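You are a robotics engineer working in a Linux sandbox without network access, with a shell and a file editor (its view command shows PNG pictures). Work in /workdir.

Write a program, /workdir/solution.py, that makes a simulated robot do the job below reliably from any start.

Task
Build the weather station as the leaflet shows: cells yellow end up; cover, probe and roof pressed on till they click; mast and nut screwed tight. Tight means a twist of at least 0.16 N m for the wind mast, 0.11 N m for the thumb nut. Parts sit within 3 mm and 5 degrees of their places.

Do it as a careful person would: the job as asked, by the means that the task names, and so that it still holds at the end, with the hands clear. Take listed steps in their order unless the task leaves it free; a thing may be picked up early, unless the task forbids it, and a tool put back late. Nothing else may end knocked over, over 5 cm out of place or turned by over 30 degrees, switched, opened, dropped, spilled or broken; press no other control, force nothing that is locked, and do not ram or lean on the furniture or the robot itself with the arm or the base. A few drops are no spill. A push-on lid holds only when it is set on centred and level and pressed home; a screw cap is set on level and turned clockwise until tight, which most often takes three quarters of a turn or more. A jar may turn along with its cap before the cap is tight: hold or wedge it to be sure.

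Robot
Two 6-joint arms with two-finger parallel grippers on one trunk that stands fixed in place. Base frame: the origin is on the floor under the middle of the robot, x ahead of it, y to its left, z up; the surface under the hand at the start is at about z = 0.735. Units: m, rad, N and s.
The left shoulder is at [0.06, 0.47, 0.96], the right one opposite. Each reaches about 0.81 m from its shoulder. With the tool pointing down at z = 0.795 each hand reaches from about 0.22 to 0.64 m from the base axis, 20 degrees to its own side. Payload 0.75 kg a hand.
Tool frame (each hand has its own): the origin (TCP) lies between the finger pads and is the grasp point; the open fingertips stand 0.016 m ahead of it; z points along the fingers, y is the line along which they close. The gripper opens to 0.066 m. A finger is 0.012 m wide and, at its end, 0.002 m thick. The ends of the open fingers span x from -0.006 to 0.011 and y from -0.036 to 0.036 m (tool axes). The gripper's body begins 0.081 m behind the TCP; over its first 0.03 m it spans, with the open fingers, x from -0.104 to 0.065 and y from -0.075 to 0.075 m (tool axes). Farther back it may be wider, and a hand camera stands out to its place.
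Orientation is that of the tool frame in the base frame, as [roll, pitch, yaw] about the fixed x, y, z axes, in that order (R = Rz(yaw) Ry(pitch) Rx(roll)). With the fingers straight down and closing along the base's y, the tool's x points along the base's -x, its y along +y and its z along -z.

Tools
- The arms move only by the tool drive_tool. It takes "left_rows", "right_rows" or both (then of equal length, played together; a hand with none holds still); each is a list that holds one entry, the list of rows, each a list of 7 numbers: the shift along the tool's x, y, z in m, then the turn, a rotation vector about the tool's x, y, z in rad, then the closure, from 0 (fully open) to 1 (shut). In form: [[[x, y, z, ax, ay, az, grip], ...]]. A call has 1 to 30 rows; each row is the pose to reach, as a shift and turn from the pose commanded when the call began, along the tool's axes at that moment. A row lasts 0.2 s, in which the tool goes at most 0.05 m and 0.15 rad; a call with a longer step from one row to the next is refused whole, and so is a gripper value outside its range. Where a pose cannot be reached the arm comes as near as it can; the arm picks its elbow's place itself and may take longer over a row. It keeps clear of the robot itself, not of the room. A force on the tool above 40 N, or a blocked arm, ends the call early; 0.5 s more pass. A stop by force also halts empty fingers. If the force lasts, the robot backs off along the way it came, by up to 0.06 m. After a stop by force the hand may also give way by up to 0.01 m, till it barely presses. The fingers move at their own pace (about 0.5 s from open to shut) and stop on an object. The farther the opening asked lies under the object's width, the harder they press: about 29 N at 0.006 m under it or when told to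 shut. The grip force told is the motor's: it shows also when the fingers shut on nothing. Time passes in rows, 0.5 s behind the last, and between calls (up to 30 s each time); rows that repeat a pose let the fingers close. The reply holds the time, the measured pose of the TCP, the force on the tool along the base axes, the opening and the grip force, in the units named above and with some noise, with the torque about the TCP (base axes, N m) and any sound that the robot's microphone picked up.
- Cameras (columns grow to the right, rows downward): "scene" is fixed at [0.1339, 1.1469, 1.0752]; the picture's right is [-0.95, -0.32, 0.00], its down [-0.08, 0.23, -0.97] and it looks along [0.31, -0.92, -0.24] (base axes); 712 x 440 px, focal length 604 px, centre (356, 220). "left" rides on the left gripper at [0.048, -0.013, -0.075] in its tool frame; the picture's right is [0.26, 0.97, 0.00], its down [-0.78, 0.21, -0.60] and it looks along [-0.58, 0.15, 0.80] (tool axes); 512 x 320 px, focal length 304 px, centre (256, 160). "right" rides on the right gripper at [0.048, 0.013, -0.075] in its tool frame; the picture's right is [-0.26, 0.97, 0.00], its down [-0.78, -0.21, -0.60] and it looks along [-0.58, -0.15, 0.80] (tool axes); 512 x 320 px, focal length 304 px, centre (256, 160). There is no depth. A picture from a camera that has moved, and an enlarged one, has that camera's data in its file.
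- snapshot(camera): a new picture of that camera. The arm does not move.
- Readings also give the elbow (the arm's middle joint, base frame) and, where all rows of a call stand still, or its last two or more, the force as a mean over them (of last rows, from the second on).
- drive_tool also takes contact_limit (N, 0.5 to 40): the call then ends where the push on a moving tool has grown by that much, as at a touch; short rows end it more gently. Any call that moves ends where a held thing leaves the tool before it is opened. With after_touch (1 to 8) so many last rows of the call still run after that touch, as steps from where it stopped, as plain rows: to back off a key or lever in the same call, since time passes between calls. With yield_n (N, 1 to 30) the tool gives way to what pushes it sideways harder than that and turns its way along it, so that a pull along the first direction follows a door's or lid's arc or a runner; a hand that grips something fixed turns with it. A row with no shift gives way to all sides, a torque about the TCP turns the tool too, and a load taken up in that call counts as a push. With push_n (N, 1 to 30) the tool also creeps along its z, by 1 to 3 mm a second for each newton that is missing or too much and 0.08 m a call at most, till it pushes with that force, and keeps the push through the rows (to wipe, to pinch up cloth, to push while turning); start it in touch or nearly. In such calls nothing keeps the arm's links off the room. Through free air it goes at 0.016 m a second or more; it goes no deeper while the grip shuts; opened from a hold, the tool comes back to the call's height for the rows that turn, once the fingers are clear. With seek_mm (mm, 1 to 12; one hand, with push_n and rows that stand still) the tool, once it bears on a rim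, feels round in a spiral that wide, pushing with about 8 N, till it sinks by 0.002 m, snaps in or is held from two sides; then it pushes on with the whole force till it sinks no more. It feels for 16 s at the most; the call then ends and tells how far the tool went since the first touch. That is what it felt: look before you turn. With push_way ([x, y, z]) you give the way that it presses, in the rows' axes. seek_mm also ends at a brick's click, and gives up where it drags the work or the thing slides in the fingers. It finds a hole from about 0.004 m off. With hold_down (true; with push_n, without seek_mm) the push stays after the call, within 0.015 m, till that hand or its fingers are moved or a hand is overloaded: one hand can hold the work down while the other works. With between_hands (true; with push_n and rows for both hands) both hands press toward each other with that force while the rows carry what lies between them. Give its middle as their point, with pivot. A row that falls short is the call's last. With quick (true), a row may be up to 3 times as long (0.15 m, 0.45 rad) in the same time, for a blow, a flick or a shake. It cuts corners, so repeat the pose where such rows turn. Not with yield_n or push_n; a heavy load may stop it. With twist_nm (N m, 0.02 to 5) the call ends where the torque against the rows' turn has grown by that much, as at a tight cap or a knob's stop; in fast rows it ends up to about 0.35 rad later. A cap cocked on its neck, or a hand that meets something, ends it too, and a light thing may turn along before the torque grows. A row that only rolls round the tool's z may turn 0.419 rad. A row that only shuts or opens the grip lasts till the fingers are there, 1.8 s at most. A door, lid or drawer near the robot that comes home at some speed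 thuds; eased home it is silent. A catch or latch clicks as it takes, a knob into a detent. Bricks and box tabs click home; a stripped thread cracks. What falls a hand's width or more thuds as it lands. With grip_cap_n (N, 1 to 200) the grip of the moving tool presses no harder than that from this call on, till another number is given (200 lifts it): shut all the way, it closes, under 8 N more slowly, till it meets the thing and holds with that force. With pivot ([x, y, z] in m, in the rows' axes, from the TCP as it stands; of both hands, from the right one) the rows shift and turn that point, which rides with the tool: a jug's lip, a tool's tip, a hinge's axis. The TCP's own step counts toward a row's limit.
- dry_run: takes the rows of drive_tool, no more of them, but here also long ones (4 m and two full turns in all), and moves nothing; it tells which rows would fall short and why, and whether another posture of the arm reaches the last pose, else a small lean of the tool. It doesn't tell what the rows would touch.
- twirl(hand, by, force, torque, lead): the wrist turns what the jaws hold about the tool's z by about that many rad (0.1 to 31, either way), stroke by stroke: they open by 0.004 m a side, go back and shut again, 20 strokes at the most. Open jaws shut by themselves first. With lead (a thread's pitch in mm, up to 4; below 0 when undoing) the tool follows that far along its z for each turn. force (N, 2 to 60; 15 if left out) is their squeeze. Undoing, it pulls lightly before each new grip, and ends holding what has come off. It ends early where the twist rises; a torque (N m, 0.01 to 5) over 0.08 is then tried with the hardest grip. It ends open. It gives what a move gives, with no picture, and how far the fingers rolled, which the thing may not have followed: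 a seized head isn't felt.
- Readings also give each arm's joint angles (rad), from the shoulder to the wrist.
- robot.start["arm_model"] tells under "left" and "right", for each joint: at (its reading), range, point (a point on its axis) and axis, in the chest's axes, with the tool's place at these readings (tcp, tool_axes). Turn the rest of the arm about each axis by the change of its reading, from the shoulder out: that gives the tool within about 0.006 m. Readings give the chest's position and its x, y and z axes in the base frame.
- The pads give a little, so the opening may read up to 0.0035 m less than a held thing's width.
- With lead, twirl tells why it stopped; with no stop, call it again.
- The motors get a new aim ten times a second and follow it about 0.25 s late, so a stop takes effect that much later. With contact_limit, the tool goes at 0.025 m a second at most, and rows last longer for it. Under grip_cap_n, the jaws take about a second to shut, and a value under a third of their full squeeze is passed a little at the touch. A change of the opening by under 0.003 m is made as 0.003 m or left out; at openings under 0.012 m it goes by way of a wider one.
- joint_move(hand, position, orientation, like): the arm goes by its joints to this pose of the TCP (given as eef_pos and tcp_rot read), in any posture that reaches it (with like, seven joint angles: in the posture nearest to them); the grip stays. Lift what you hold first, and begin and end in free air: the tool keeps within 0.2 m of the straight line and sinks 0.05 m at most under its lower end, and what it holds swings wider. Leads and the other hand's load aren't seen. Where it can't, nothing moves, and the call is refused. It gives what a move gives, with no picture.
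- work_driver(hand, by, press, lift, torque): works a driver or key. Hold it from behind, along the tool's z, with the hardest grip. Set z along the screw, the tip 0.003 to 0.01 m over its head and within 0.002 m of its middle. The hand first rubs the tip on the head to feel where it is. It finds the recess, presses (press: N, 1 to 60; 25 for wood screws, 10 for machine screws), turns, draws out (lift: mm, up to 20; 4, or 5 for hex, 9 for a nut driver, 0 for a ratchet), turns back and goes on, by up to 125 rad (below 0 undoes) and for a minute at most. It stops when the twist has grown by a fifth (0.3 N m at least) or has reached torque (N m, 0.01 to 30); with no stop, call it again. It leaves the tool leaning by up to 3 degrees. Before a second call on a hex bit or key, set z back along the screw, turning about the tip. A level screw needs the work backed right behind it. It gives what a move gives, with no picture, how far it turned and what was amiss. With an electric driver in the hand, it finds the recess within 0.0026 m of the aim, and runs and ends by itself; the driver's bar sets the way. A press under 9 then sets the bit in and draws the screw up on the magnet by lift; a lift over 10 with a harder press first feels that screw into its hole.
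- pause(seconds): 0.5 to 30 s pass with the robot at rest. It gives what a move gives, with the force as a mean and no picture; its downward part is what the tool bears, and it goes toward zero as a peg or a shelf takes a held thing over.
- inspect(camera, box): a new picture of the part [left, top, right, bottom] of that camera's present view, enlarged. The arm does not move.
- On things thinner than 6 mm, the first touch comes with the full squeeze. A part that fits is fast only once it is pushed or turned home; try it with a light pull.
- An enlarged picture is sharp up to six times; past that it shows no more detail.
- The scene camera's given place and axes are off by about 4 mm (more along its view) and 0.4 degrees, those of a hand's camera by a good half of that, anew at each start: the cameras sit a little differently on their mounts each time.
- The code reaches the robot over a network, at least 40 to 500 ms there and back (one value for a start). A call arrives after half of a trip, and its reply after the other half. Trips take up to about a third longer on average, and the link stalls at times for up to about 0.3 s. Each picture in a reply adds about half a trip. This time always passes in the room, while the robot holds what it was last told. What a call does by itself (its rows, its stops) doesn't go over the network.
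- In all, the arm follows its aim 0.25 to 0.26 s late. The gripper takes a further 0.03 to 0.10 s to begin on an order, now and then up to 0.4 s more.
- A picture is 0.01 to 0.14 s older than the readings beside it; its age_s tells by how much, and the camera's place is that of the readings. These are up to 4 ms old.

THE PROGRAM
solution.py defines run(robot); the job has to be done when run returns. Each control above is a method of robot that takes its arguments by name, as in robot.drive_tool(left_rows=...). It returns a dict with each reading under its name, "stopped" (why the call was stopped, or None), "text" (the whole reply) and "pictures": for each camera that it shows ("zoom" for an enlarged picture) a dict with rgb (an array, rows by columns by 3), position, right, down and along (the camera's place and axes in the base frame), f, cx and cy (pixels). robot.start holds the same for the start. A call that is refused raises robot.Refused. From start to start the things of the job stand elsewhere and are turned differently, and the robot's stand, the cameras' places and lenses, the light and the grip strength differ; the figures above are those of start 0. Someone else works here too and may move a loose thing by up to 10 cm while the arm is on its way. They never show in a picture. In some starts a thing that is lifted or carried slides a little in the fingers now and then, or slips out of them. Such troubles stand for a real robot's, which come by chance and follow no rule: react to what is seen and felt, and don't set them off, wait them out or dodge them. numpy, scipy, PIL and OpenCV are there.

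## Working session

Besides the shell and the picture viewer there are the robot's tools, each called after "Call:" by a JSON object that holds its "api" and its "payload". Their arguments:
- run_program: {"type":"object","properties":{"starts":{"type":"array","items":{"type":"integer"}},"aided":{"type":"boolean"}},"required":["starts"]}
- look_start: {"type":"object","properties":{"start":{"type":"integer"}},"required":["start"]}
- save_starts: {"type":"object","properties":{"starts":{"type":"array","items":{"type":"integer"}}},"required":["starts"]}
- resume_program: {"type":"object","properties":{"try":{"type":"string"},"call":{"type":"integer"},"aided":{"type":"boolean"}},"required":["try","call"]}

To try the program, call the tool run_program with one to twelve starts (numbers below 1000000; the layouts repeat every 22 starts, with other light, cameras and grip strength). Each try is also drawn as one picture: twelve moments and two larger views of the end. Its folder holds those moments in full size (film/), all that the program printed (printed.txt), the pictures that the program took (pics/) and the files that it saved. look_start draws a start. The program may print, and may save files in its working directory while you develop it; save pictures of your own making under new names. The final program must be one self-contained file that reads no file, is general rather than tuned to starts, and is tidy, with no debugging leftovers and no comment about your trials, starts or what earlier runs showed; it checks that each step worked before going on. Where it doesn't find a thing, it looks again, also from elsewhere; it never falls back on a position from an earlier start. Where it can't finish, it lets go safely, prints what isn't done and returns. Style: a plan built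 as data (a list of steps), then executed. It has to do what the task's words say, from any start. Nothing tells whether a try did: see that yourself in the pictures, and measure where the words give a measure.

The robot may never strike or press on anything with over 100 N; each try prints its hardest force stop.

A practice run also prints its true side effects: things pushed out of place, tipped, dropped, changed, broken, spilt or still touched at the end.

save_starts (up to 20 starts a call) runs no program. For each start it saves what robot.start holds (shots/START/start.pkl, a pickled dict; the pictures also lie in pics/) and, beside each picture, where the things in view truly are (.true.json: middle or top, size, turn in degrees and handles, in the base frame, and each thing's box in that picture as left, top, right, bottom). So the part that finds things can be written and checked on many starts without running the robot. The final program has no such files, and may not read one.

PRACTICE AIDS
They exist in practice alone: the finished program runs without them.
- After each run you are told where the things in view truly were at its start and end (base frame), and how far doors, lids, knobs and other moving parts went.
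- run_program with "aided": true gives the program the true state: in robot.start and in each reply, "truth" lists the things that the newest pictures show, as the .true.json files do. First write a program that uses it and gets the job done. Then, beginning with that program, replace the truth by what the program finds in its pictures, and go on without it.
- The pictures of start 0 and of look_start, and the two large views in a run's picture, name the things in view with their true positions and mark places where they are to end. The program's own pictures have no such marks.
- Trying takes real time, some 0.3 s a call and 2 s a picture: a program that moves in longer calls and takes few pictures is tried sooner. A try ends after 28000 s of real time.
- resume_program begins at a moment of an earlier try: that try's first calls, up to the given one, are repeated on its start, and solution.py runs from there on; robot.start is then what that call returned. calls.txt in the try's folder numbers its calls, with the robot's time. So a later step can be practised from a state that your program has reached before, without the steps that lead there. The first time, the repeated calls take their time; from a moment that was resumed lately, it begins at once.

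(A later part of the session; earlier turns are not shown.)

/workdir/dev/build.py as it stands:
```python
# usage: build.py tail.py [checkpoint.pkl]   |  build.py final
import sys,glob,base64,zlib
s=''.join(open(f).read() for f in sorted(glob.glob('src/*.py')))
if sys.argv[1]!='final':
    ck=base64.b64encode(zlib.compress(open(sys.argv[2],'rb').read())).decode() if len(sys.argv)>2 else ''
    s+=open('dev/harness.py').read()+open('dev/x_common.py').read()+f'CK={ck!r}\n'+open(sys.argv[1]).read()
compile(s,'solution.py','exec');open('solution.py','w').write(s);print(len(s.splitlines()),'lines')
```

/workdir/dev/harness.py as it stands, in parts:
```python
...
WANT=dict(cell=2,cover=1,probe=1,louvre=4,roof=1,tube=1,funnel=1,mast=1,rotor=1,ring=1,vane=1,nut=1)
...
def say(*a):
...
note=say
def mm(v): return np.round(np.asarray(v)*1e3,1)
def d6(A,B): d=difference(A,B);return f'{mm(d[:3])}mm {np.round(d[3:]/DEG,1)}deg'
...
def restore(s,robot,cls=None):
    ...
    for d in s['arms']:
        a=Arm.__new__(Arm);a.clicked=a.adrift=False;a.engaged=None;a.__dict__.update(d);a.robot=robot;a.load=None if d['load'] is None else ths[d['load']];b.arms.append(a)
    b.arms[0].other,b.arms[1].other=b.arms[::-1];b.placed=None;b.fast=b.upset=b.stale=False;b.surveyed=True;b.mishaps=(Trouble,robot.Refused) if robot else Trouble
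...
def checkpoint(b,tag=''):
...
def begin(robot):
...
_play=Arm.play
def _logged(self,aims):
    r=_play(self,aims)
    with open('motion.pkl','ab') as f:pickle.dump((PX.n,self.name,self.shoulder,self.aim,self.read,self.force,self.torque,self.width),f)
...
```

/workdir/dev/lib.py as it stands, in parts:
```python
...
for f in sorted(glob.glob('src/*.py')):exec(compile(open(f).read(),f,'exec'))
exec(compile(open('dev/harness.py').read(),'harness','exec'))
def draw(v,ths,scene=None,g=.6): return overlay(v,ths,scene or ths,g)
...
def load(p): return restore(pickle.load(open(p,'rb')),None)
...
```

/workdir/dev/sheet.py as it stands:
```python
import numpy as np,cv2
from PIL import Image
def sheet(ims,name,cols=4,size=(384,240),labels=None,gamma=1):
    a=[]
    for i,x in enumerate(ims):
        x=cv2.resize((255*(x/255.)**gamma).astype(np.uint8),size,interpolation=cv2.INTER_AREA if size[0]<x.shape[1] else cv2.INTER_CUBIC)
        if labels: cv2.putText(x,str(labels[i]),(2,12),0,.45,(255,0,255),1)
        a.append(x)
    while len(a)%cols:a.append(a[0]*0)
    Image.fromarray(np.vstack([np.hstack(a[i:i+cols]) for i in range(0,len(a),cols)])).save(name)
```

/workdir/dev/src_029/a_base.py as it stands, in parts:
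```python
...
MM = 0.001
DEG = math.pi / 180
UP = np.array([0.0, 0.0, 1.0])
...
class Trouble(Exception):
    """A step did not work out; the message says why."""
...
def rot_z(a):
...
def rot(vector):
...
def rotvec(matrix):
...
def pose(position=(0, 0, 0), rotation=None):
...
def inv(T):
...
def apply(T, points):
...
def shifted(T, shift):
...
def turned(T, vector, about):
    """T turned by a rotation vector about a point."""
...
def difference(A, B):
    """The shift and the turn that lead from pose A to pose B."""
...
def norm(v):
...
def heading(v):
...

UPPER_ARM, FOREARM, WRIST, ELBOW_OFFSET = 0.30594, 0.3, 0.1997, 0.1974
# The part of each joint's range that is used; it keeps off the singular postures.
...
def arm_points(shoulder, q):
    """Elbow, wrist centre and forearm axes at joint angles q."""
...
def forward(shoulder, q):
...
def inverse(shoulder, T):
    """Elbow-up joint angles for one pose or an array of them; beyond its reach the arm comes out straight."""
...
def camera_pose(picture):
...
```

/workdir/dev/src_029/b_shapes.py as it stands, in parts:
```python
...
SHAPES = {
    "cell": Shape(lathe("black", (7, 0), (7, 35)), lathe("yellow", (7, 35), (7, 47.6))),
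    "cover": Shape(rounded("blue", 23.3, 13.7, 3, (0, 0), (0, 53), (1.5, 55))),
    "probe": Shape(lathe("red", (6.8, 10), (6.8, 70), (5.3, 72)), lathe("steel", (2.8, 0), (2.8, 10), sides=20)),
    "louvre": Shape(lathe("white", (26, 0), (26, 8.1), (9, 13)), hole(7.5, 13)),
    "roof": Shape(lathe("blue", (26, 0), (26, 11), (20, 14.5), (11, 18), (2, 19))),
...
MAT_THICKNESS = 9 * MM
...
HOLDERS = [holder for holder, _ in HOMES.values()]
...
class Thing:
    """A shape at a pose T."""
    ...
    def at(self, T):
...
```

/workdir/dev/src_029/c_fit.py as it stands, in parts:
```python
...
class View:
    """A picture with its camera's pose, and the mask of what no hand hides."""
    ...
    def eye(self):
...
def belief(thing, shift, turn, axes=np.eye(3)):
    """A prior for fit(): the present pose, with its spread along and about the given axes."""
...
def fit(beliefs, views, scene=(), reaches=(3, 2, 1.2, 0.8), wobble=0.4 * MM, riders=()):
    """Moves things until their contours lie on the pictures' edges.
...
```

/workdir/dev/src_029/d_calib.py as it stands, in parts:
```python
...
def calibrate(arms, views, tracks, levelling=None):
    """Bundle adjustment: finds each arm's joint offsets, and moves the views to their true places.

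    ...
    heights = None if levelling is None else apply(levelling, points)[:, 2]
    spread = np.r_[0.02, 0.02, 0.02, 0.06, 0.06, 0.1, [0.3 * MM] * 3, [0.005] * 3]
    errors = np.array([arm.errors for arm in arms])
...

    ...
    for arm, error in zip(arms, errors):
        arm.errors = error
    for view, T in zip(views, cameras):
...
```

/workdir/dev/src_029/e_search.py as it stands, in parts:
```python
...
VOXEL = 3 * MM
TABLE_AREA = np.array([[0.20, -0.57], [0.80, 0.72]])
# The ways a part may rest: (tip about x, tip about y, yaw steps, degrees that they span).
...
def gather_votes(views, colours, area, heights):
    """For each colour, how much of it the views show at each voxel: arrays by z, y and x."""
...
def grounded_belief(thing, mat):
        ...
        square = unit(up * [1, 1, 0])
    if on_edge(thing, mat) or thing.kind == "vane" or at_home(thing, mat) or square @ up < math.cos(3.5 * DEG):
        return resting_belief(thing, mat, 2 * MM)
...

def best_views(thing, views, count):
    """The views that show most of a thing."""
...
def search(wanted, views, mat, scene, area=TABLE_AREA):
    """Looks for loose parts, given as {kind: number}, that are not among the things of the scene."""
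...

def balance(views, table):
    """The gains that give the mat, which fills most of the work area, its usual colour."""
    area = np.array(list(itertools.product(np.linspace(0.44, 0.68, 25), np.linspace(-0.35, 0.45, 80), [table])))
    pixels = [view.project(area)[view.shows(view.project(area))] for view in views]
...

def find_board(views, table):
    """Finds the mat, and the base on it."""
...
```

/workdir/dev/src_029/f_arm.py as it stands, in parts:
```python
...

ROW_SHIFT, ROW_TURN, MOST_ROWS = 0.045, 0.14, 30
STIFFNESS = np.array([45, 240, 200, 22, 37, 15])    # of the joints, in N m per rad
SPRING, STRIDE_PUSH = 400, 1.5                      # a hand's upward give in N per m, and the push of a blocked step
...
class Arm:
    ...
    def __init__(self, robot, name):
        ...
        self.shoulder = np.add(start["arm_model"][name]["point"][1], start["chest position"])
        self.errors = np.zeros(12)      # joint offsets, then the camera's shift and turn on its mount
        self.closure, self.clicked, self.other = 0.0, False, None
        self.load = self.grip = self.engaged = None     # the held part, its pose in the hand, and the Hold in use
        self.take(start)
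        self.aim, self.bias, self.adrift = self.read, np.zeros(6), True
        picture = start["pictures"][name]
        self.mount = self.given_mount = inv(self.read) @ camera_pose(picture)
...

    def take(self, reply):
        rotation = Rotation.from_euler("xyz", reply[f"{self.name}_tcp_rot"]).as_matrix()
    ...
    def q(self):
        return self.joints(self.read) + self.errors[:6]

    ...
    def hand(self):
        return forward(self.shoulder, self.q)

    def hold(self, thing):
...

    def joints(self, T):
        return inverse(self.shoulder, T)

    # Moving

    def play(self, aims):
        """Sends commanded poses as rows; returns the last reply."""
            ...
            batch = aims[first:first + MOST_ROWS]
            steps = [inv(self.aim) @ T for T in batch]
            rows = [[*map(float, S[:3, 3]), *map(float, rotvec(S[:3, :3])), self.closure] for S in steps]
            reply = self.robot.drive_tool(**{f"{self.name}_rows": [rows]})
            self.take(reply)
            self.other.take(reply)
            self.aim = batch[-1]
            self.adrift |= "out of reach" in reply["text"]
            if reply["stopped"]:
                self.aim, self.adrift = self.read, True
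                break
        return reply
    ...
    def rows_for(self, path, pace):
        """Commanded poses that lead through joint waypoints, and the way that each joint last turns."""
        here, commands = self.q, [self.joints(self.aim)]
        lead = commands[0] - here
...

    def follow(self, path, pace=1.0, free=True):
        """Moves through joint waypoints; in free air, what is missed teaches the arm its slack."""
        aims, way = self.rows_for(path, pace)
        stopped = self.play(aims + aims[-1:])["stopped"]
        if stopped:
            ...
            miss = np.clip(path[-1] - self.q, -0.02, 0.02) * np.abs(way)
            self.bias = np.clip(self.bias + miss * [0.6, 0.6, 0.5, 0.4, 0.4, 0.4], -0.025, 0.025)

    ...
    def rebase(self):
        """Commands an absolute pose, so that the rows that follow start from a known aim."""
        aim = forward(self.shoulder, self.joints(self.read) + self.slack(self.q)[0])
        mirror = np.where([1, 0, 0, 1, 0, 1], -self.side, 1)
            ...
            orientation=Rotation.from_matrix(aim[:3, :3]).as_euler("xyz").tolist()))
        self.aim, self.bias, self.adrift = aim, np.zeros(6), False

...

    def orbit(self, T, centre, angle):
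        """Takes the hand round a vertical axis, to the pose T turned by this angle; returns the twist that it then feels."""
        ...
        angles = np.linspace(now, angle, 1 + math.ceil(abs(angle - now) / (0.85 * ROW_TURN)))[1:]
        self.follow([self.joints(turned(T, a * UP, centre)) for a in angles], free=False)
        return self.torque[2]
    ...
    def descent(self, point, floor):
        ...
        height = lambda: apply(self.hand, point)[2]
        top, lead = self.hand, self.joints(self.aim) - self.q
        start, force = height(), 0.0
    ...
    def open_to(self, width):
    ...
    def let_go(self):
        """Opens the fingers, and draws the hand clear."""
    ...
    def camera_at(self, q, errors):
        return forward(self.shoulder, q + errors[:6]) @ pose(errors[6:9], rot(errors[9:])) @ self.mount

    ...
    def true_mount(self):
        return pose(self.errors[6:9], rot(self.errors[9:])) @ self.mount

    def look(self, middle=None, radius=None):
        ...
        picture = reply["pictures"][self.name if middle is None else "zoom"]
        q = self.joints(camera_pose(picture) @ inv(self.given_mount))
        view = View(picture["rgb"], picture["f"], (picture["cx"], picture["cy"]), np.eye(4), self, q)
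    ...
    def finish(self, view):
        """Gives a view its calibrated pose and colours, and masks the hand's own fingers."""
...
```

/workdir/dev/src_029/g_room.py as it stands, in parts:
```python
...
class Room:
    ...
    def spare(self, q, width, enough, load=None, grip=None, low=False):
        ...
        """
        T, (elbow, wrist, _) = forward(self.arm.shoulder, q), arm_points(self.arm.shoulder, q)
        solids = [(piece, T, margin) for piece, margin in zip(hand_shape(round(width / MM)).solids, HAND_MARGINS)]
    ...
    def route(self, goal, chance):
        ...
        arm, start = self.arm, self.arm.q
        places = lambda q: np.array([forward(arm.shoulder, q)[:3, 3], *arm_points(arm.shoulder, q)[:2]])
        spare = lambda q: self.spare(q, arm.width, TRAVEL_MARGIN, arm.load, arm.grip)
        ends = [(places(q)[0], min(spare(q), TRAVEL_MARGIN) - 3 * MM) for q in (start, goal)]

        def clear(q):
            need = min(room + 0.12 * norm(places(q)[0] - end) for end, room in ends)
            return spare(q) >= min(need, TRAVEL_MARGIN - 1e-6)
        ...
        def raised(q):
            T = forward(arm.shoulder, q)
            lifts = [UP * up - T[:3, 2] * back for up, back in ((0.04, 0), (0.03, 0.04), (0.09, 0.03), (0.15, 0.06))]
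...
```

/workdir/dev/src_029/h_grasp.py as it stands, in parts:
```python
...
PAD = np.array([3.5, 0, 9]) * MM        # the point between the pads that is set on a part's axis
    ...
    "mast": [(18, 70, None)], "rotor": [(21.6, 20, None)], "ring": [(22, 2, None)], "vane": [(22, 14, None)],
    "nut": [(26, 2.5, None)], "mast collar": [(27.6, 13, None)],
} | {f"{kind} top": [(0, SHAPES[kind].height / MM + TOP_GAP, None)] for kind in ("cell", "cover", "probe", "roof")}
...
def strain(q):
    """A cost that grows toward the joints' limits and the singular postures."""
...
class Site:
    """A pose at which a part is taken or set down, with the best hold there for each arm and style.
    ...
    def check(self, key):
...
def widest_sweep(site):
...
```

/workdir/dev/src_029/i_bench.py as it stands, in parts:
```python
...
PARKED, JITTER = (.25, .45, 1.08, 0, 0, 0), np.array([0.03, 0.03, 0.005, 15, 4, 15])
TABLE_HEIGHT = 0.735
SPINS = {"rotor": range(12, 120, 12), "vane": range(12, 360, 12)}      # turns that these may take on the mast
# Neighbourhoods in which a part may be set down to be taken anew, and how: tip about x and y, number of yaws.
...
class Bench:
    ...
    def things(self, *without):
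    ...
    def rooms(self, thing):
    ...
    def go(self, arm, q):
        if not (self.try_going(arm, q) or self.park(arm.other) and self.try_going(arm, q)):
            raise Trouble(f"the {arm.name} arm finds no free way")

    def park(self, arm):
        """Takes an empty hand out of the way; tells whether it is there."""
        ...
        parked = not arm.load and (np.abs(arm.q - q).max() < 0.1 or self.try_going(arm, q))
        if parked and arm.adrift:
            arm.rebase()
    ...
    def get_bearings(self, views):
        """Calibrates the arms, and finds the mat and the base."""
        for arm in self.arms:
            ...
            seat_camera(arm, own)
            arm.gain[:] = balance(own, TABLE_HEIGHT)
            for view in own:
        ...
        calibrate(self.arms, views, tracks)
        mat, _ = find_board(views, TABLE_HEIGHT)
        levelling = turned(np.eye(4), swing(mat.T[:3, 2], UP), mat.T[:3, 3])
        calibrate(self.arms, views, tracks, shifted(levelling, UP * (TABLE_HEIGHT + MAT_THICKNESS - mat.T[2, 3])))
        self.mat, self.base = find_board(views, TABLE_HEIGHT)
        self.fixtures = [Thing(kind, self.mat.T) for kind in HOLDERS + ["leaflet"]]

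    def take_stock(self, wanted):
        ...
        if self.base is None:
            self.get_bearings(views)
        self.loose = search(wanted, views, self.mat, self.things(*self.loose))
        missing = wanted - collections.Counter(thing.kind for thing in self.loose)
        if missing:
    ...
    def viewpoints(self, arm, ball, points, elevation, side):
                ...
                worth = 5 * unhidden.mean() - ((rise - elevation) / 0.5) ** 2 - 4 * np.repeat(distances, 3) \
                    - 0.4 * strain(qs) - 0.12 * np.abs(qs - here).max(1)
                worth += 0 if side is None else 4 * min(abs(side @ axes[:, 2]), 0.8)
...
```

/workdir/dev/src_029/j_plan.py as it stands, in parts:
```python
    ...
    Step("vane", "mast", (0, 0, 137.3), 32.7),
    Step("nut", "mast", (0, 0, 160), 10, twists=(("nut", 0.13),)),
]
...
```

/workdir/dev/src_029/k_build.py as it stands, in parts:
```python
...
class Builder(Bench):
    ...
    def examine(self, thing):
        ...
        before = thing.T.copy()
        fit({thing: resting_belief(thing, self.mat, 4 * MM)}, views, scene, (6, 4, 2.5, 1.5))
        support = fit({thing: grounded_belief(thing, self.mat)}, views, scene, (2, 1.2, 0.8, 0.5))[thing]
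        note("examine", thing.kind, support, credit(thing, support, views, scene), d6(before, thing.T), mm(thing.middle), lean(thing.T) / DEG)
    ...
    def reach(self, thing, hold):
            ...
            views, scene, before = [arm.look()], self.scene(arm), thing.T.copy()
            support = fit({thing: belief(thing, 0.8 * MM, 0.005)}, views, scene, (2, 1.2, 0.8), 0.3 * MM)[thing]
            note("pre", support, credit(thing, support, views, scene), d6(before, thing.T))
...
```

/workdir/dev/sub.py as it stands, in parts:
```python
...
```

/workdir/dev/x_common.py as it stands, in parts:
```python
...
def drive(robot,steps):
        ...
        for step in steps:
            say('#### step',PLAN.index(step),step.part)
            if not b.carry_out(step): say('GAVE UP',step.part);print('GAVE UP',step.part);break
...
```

```bash
cd /workdir && export OMP_NUM_THREADS=1 OPENBLAS_NUM_THREADS=1 && cat > /tmp/p1.py <<'E'
exec(open('dev/sub.py').read())
sub('f','''        self.errors = np.zeros(12)      # joint offsets, then the camera's shift and turn on its mount
''','''        self.adopt(np.zeros(17))
''')
sub('f','''        self.aim, self.bias, self.adrift = self.read, np.zeros(6), True
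''','''        self.aim, self.bias, self.drift = self.read, np.zeros(6), math.inf
''')
sub('f','''    def take(self, reply):''','''    def adopt(self, errors):
        """Takes on a calibration: joint offsets, the camera's shift and turn, and the stand's shift and tilt."""
        self.errors, self.stand = errors, self.stand_at(errors)

    def stand_at(self, errors):
        return shifted(turned(np.eye(4), np.r_[errors[15:], 0], self.shoulder - PEDESTAL * UP), errors[12:15])

    def take(self, reply):''')
sub('f','return self.joints(self.read) + self.errors[:6]','return self.motors(self.read) + self.errors[:6]')
sub('f','''        return forward(self.shoulder, self.q)
''','''        return self.hand_at(self.q)

    def hand_at(self, q):
        return self.stand @ forward(self.shoulder, q)

    def joints(self, T):
        """The true joint angles for one true pose of the hand, or an array of them."""
        return inverse(self.shoulder, inv(self.stand) @ T)

    def motors(self, T):
        """The joint angles that go with a pose as the robot reads it or is told it."""
        return inverse(self.shoulder, T)
''')
sub('f','''    def joints(self, T):
        return inverse(self.shoulder, T)

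''','')
sub('f','''    def play(self, aims):''','''    def play(self, aims, **options):''')
sub('f','''            steps = [inv(self.aim) @ T for T in batch]
            rows = [[*map(float, S[:3, 3]), *map(float, rotvec(S[:3, :3])), self.closure] for S in steps]
            reply = self.robot.drive_tool(**{f"{self.name}_rows": [rows]})
''','''            steps = np.round([difference(np.eye(4), inv(self.aim) @ T) for T in batch], 4)
            rows = [step + [self.closure] for step in steps.tolist()]
            reply = self.robot.drive_tool(**{f"{self.name}_rows": [rows]}, **options)
''')
sub('f','''            self.aim = batch[-1]
            self.adrift |= "out of reach" in reply["text"]
            if reply["stopped"]:
                self.aim, self.adrift = self.read, True
''','''            self.aim = self.aim @ pose(steps[-1, :3], rot(steps[-1, 3:]))
            self.drift += math.inf if "out of reach" in reply["text"] else 1
            if reply["stopped"]:
                self.aim, self.drift = self.read, math.inf
''')
sub('f','self.q, [self.joints(self.aim)]','self.q, [self.motors(self.aim)]')
sub('f','forward(self.shoulder, self.joints(self.read) + self.slack','forward(self.shoulder, self.motors(self.read) + self.slack')
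sub('f','self.aim, self.bias, self.adrift = aim, np.zeros(6), False','self.aim, self.bias, self.drift = aim, np.zeros(6), 0')
sub('f','self.hand, self.joints(self.aim) - self.q','self.hand, self.motors(self.aim) - self.q')
sub('f','''        return forward(self.shoulder, q + errors[:6]) @ pose(errors[6:9], rot(errors[9:])) @ self.mount''','''        hand = self.stand_at(errors) @ forward(self.shoulder, q + errors[:6])
        return hand @ pose(errors[6:9], rot(errors[9:12])) @ self.mount''')
sub('f','rot(self.errors[9:]))','rot(self.errors[9:12]))')
sub('f','q = self.joints(camera_pose(picture)','q = self.motors(camera_pose(picture)')
sub('f','-0.025, 0.025)','-0.035, 0.035)')
sub('f','ROW_SHIFT, ROW_TURN, MOST_ROWS = 0.045, 0.14, 30','ROW_SHIFT, ROW_TURN, MOST_ROWS = 0.045, 0.14, 30\nMOST_DRIFT = 25                                     # calls, after which the commanded pose is no longer known well')
sub('a','UPPER_ARM, FOREARM, WRIST, ELBOW_OFFSET = 0.30594, 0.3, 0.1997, 0.1974','PEDESTAL, UPPER_ARM, FOREARM, WRIST, ELBOW_OFFSET = 0.127, 0.30594, 0.3, 0.1997, 0.1974')
sub('d','[0.3 * MM] * 3, [0.005] * 3]','[0.3 * MM] * 3, [0.005] * 3, [1.5 * MM] * 3, 0.012, 0.012]')
sub('d','        arm.errors = error','        arm.adopt(error)')
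sub('d',"finds each arm's joint offsets, and","finds each arm's errors, and")
sub('g','T, (elbow, wrist, _) = forward(self.arm.shoulder, q),','T, (elbow, wrist, _) = self.arm.hand_at(q),')
sub('g','''        places = lambda q: np.array([forward(arm.shoulder, q)[:3, 3], *arm_points(arm.shoulder, q)[:2]])
''','')
sub('g','(places(q)[0], min(','(arm.hand_at(q)[:3, 3], min(')
sub('g','norm(places(q)[0] - end)','norm(arm.hand_at(q)[:3, 3] - end)')
sub('g','T = forward(arm.shoulder, q)','T = arm.hand_at(q)',2)
sub('i','if parked and arm.adrift:','if parked and arm.drift > MOST_DRIFT:')
sub('k','''        self.park(arm.other)
        return self.views_of(''','''        self.park(arm.other)
        if arm.drift > MOST_DRIFT:
            self.park(arm)
        return self.views_of(''')
sub('dev/harness.py',"a.__dict__.update(d);","a.drift=99;a.__dict__.update(d);a.adopt(np.r_[a.errors,np.zeros(17)][:17]);")
sub('dev/x_common.py','def _logged(self,aims):\n    r=_play(self,aims)','def _logged(self,aims,**o):\n    r=_play(self,aims,**o)')
# examine, pre-look, viewpoints
sub('e','square @ up < math.cos(3.5 * DEG)','square @ up < math.cos(13 * DEG)')
sub('k','views, scene, (6, 4, 2.5, 1.5))','views, scene, (6, 4, 2.5, 1.5), MM)')
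sub('k','views, scene, (2, 1.2, 0.8, 0.5))[thing]','views, scene, (2.5, 1.5, 0.8, 0.5), 0.7 * MM)[thing]')
sub('k','fit({thing: belief(thing, 0.8 * MM, 0.005)}, views, scene, (2, 1.2, 0.8), 0.3 * MM)','fit({thing: belief(thing, 0.8 * MM, 0.005)}, views, scene, (3.5, 2, 1.2, 0.8), 0.3 * MM)')
sub('i','''- 0.4 * strain(qs) - 0.12 * np.abs(qs - here).max(1)''','''- 0.4 * strain(qs) - 0.12 * np.abs(qs - here).max(1) + self.chance.normal(0, 0.08)''')
sub('j','Step("nut", "mast", (0, 0, 160), 10, twists','Step("nut", "mast", (0, 0, 162), 12, twists')
# finding the base anywhere on the mat
s=open('src/e_search.py').read();i=s.index('def find_board')
s=s[:i]+'''def find_mat(views):
    votes = gather_votes(views, ["mat"], TABLE_AREA, [TABLE_HEIGHT + MAT_THICKNESS])["mat"][0]
    labels, count = ndimage.label(ndimage.binary_opening(votes > 0.5, iterations=3))
    if count == 0:
        raise Trouble("the mat is nowhere to be seen")
    cells = np.argwhere(labels == 1 + np.argmax(np.bincount(labels.ravel())[1:]))[:, ::-1]
    corners = cv2.boxPoints(cv2.minAreaRect(cells.astype(np.float32))) * VOXEL + TABLE_AREA[0]
    along = max(corners[1] - corners[0], corners[2] - corners[1], key=norm)
    middle = np.r_[corners.mean(0), TABLE_HEIGHT + MAT_THICKNESS]
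    mat = Thing("mat", pose(middle, rot_z(heading(along * -np.sign(along[1])))))
    fit({mat: belief(mat, 10 * MM, 0.02)}, views, (), (14, 9, 5, 3, 2))
    return mat


def find_base(views, mat):
    """Finds the station's base by the grey rim of its top."""
    size, found = SHAPES["base"].solids[0].points.max(0), []
    votes = gather_votes(views, ["grey"], TABLE_AREA, [mat.T[2, 3] + size[2]])["grey"][0]
    grid = np.dstack(np.mgrid[-58:59, -58:59][::-1]) * VOXEL
    for yaw in np.arange(0, 180, 3) * DEG:
        outside = (np.abs(grid @ rot_z(yaw)[:2, :2]) - size[:2]).max(-1)
        stencil = np.where(np.abs(outside) < 12 * MM, -np.sign(outside), 0).astype(np.float32)
        _, score, _, place = cv2.minMaxLoc(cv2.filter2D(votes, -1, stencil, borderType=cv2.BORDER_CONSTANT))
        found.append((score, yaw, place))
    _, yaw, place = max(found)
    rated = []
    for turn in (yaw, yaw + math.pi):
        base = Thing("base", pose(np.r_[np.array(place) * VOXEL + TABLE_AREA[0], mat.T[2, 3]], rot_z(turn)))
        prior = belief(base, (10 * MM, 10 * MM, 3 * MM), (0.01, 0.01, 0.05))
        rated.append((fit({base: prior}, best_views(base, views, 16), (), (8, 5, 3, 2, 1))[base][0], turn, base))
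    note("base", [round(r[0], 2) for r in rated])
    support, _, base = max(rated)
    if support < 0.45:
        raise Trouble("the station's base is nowhere to be seen")
    return base
'''
open('src/e_search.py','w').write(s)
sub('e','''def balance(views, table):''','def balance(views):');sub('e','np.linspace(-0.35, 0.45, 80), [table])))','np.linspace(-0.35, 0.45, 80), [TABLE_HEIGHT])))')
sub('e','TABLE_AREA = np.array(','TABLE_HEIGHT, TABLE_AREA = 0.735, np.array(');sub('i','TABLE_HEIGHT = 0.735\n','')
sub('i','balance(own, TABLE_HEIGHT)','balance(own)')
sub('i','"""Calibrates the arms, and finds the mat and the base."""','"""Calibrates the arms, so that the mat comes out level and at its known height."""')
sub('i','mat, _ = find_board(views, TABLE_HEIGHT)','mat = find_mat(views)')
sub('i','''        self.mat, self.base = find_board(views, TABLE_HEIGHT)
        self.fixtures = [Thing(kind, self.mat.T) for kind in HOLDERS + ["leaflet"]]
''','''
    def find_station(self, views):
        """Finds the mat and the base; what has been built goes with the base."""
        mat = find_mat(views)
        base = find_base(views, mat)
        for thing in self.built:
            thing.T = base.T @ inv(self.base.T) @ thing.T
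        self.mat, self.base = mat, base
        self.fixtures = [Thing(kind, mat.T) for kind in HOLDERS + ["leaflet"]]
''')
sub('i','''            self.get_bearings(views)
''','''            self.get_bearings(views)
        self.find_station(views)
''')
E
python3 /tmp/p1.py && cat > dev/e10.py <<'E'
exec(open('dev/lib.py').read())
for st in map(int,sys.argv[1:]):
    b=load(f'runs/030_start{st}/ck87.pkl');arms={a.name:a for a in b.arms};V=[];old=b.base.T;om=b.mat.T
    for name,q,rgb,f,c,T,free in pickle.load(open(f'runs/030_start{st}/views.pkl','rb'))[:40]:
        v=View(rgb,f,c,T,arms[name],q);V.append(v)
    for a in b.arms:a.adopt(np.zeros(17));a.mount=a.given_mount;a.width=.066;a.gain[:]=1
    for v in V:v.arm.finish(v)
    t=time.time();b.get_bearings(V);t1=time.time();b.find_station(V);print(st,round(t1-t),round(time.time()-t1,1),mm(b.base.T[:3,3]),rotvec(b.base.T[:3,:3])/DEG,'mat',mm(b.mat.T[:3,3]),rotvec(b.mat.T[:3,:3])/DEG,'old',mm(old[:3,3]))
    for a in b.arms:print('  ',mm(a.errors))
    L=search(WANT,V,b.mat,b.things(*b.loose));print('  ',[(t.kind,*mm(t.middle).round().astype(int).tolist(),round(float(t.rating),2)) for t in L])
E
(python3 dev/e10.py 2 7 > /tmp/a.txt 2>&1 & python3 dev/e10.py 16 13 > /tmp/b.txt 2>&1; wait); cat /tmp/a.txt /tmp/b.txt | tr -d "'"
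```

```text
python3.13: cant open file /workdir/dev/e10.py: [Errno 2] No such file or directory
python3.13: cant open file /workdir/dev/e10.py: [Errno 2] No such file or directoryTraceback (most recent call last):
  File "/tmp/p1.py", line 79, in <module>
    sub('dev/x_common.py','def _logged(self,aims):\n    r=_play(self,aims)','def _logged(self,aims,**o):\n    r=_play(self,aims,**o)')
    ~~~^^^^^^^^^^^^^^^^^^^^^^^^^^^^^^^^^^^^^^^^^^^^^^^^^^^^^^^^^^^^^^^^^^^^^^^^^^^^^^^^^^^^^^^^^^^^^^^^^^^^^^^^^^^^^^^^^^^^^^^^^^^^^^^
  File "<string>", line 3, in sub
AssertionError: ('dev/x_common.py', 'def _logged(self,aims):\n    r=_play(self,aims)', 0)
```

```bash
cd /workdir && export OMP_NUM_THREADS=1 OPENBLAS_NUM_THREADS=1 && rm -r src && cp -r dev/src_029 src && sed -i "s#sub('dev/x_common.py','def _logged#sub('dev/harness.py','def _logged#; /a.drift=99/d" /tmp/p1.py && python3 /tmp/p1.py; cat > dev/e10.py <<'E'
exec(open('dev/lib.py').read())
for st in map(int,sys.argv[1:]):
    b=load(f'runs/030_start{st}/ck87.pkl');arms={a.name:a for a in b.arms};V=[];old=b.base.T;om=b.mat.T
    for name,q,rgb,f,c,T,free in pickle.load(open(f'runs/030_start{st}/views.pkl','rb'))[:40]:
        v=View(rgb,f,c,T,arms[name],q);V.append(v)
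    for a in b.arms:a.adopt(np.zeros(17));a.mount=a.given_mount;a.width=.066;a.gain[:]=1
    for v in V:v.arm.finish(v)
    t=time.time();b.get_bearings(V);t1=time.time();b.find_station(V);print(st,round(t1-t),round(time.time()-t1,1),mm(b.base.T[:3,3]),rotvec(b.base.T[:3,:3])/DEG,'mat',mm(b.mat.T[:3,3]),rotvec(b.mat.T[:3,:3])/DEG,'old',mm(old[:3,3]))
    for a in b.arms:print('  ',mm(a.errors))
    L=search(WANT,V,b.mat,b.things(*b.loose));print('  ',[(t.kind,*mm(t.middle).round().astype(int).tolist(),round(float(t.rating),2)) for t in L])
E
(python3 dev/e10.py 2 7 > /tmp/a.txt 2>&1 & python3 dev/e10.py 16 13 > /tmp/b.txt 2>&1; wait); cat /tmp/a.txt /tmp/b.txt | tr -d "'"
```

```text
base [0.45, 0.75]
2 11 1.5 [534.8 107.6 745. ] [  0.01   0.04 -89.49] mat [534.9 108.2 744.2] [ -0.02   0.03 -89.52] old [534.6 107.3 745.4]
   [-3.8  6.8 -2.9 45.  42.2 -6.2  0.   0.1 -0.   4.2  2.9 -0.  -0.1  1.1 -0.6  3.3 -8.1]
   [-19.1   8.7   7.7  92.6 -15.8  17.1   0.1  -0.1  -0.    5.9  -0.7   0.    0.1  -1.1   0.6   7.3 -14.7]
   [(probe, 623, 324, 786, 0.87), (roof, 657, 550, 751, 0.86), (nut, 508, -283, 753, 0.85), (tube, 408, 12, 780, 0.75), (funnel, 471, -153, 759, 0.74), (vane, 611, -221, 765, 0.72), (louvre, 429, 301, 752, 0.7), (louvre, 385, 422, 751, 0.7), (cover, 575, 322, 761, 0.7), (ring, 488, -358, 740, 0.69), (louvre, 429, 198, 752, 0.66), (louvre, 390, 119, 752, 0.62), (mast, 536, -118, 836, 0.59), (cell, 681, 365, 769, 0.52), (rotor, 648, -332, 752, 0.49), (cell, 517, 572, 760, 0.34)]
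base [0.46, 0.77]
7 11 1.4 [533.1  56.5 744.4] [  0.04   0.12 -89.09] mat [533.3  57.  744.3] [ -0.05   0.01 -89.15] old [533.4  56.4 744.2]
   [ 14.5   1.3   6.8  -3.1  56.4 -18.7  -0.1   0.   -0.1   2.5  -6.6  -0.    0.2   0.7   0.5   1.5  -6.1]
   [ 21.5 -10.3   3.5 -16.2  -6.   30.3   0.1  -0.    0.1  -0.8   0.6   0.1  -0.2  -0.7  -0.6   0.4   7. ]
   [(probe, 620, 273, 786, 0.91), (roof, 647, 466, 754, 0.88), (cover, 562, 495, 756, 0.78), (tube, 390, -174, 780, 0.77), (louvre, 366, 416, 749, 0.76), (vane, 641, -117, 764, 0.75), (nut, 567, -217, 753, 0.75), (louvre, 545, 301, 752, 0.72), (louvre, 430, 80, 751, 0.71), (louvre, 421, 317, 751, 0.71), (funnel, 494, -402, 751, 0.71), (ring, 442, -242, 748, 0.69), (mast, 536, -169, 835, 0.68), (rotor, 710, -382, 752, 0.58), (cell, 562, 390, 769, 0.44), (cell, 441, 260, 769, 0.41)]
base [0.48, 0.77]
16 12 1.4 [588.7   4.2 744.6] [  0.12  -0.14 -89.49] mat [588.6   4.1 744.6] [ -0.09   0.09 -89.5 ] old [588.7   4.7 745.5]
   [ 20.1  -3.5  -1.3 -38.8  35.8  11.3   0.1   0.1   0.    2.9  -0.8   0.    0.1   2.2  -0.9  -2.1   2. ]
   [-10.    9.6  -0.6  54.8 -16.5  71.9  -0.   -0.1  -0.    1.3  -0.5   0.2  -0.1  -2.2   0.1   2.9 -12. ]
   [(probe, 677, 220, 786, 0.86), (tube, 458, 99, 780, 0.84), (roof, 622, 459, 750, 0.84), (nut, 467, -404, 754, 0.8), (louvre, 621, 339, 752, 0.78), (louvre, 474, 339, 751, 0.76), (louvre, 625, 240, 752, 0.75), (louvre, 496, -4, 752, 0.72), (cover, 735, 459, 754, 0.68), (funnel, 455, -112, 760, 0.67), (vane, 695, -170, 765, 0.65), (ring, 508, -331, 750, 0.6), (mast, 590, -221, 836, 0.59), (cell, 525, 265, 769, 0.55), (cell, 534, 361, 769, 0.53), (rotor, 746, -392, 760, 0.5)]
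base [0.45, 0.77]
13 11 1.2 [543.7 101.2 744.9] [ -0.09   0.26 -89.57] mat [544.1 101.6 744.3] [ -0.05   0.04 -89.63] old [543.6 101.2 745. ]
   [ 15.3   5.5  -2.  -29.   -3.9 -52.1  -0.   -0.1   0.   -5.2  -1.7  -0.1   0.2  -0.1   0.3  -1.8  -5.8]
   [ 17.8  -3.9   0.  -40.7 -38.4 -35.9   0.    0.    0.1   1.   -1.3  -0.1  -0.2   0.1  -0.4  -1.9   0.6]
   [(probe, 633, 317, 786, 0.87), (nut, 514, -227, 753, 0.86), (tube, 437, -68, 780, 0.86), (cover, 542, 346, 760, 0.76), (louvre, 450, 233, 752, 0.73), (louvre, 644, 188, 752, 0.71), (louvre, 392, 64, 750, 0.7), (vane, 650, -73, 765, 0.69), (roof, 442, 572, 743, 0.69), (louvre, 296, 474, 742, 0.67), (mast, 545, -124, 835, 0.66), (rotor, 603, -329, 759, 0.61), (ring, 596, -147, 749, 0.64), (funnel, 362, -177, 754, 0.46), (cell, 664, 330, 770, 0.45), (cell, 589, 550, 760, 0.35)]
```

```bash
cd /workdir && export OMP_NUM_THREADS=1 OPENBLAS_NUM_THREADS=1 && cat > /tmp/p2.py <<'E'
exec(open('dev/sub.py').read())
sub('e','''def find_base(views, mat):
    """Finds the station's base by the grey rim of its top."""''','''def find_base(views, mat, built):
    """Finds the station's base by the grey rim of its top; the parts `built` on it are given in its frame."""''')
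sub('e','''        rated.append((fit({base: prior}, best_views(base, views, 16), (), (8, 5, 3, 2, 1))[base][0], turn, base))
''','''        riders = [thing.at(base.T @ thing.T) for thing in built]
        support = fit({base: prior}, best_views(base, views, 16), riders, (8, 5, 3, 2, 1), riders=riders)
        rated.append((support[base][0], turn, base))
''')
sub('i','base = find_base(views, mat)','base = find_base(views, mat, [thing.at(inv(self.base.T) @ thing.T) for thing in self.built])')
sub('f','def follow(self, path, pace=1.0, free=True):','def follow(self, path, pace=1.0, free=True, **options):')
sub('f','self.play(aims + aims[-1:])["stopped"]','self.play(aims + aims[-1:], **options)["stopped"]')
sub('f','def orbit(self, T, centre, angle):','def orbit(self, T, centre, angle, free=False, **options):')
sub('f','for a in angles], free=False)','for a in angles], free=free, **options)')
E
python3 /tmp/p2.py && cat > dev/t_twist.py <<'E'
def xwind(self,step,spot,levels,most):
    thing, height = self.placed, max(self.offset(step, self.placed)[2], 0)
    hold, back, forth = widest_sweep(Site(thing.at(self.squared(step, thing, 0.0)), self.rooms(thing), spot=spot))
    note("wind", spot, hold.arm.name, hold.style.tilt / DEG, back / DEG, forth / DEG, mm(height))
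    thing.T = self.squared(step, thing, height)
    self.park(hold.arm)
    arm, hand = hold.arm, self.reach(thing, hold)
    axis, share = apply(hand, PAD), (back - forth) / (2 * math.pi)
    biases={back:arm.bias,forth:arm.bias}
    def swing_to(end,T,free,**o):
        arm.bias=biases[end]
        try: arm.orbit(T,axis,end,free,**o);stop=False
        except Trouble as t: stop=True
        biases[end]=arm.bias
        off=(apply(arm.hand,PAD)-apply(T,PAD))@rot_z(arm.q[0])
        return stop,f'a={rotvec(arm.hand[:3,:3]@T[:3,:3].T)[2]/DEG:.0f} off {mm(off)} Mz {arm.torque[2]:.2f} F {np.round(arm.force@rot_z(arm.q[0]))} w {mm(arm.width)}'
    for end in (back,forth)*3: note('  idle',*swing_to(end,hand,True,**(dict(twist_nm=.05) if end==forth and 0 else {})))
    k=0;fails=0
    for stroke in range(most):
        now = shifted(hand, -UP * min(stroke * share * PITCH, max(height-1*MM,0)))
        _,t1=swing_to(back,now,True)
        self.shut_on(thing, arm)
        stop,t2=swing_to(forth,shifted(now,-.5*MM*UP),False,twist_nm=levels[k])
        note('  STROKE',stroke,levels[k],'STOP' if stop else '',t2,'| back',t1[:32])
        arm.open_to(hold.style.opening)
        if stop:
            old=arm.read;arm.rebase();note('     rebase hop',d6(old,arm.read));k+=1;fails=0
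        elif k: fails+=1
        if k==len(levels) or fails==2: break
    swing_to(0.0 if 0 else back,now,True);arm.orbit(now, axis, 0.0)
    arm.let_go()
    thing.T = self.squared(step, thing, 0.0)
def run(robot):
    b=begin(robot)
    try:
        b.take_stock(WANT)
        for step,plan in((PLAN[11],(('mast',(.06,.06,.09,.12,.16,.2,.25),24),('mast collar',(.12,.16,.2,.25,.3,.36),8))),(PLAN[15],(('nut',(.06,.06,.09,.12,.16,.2,.25),34),))):
            say('#### step',step.part);b.placed=None
            b.put_on(step);b.check(step);checkpoint(b,'on '+step.part)
            for spot,levels,most in plan:
                xwind(b,step,spot,levels,most);b.fast=True;b.check(step)
        b.withdraw(step)
    except Exception: say(traceback.format_exc());print(traceback.format_exc()[-300:])
E
python3 dev/build.py dev/t_twist.py && python3 dev/lint.py
```

```text
2345 lines
unused ['MOTION', 'START', 'WAYS', '_', 'drive', 'field', 'run', 'sys', 'wrap']
unused methods []
unknown attrs []
```

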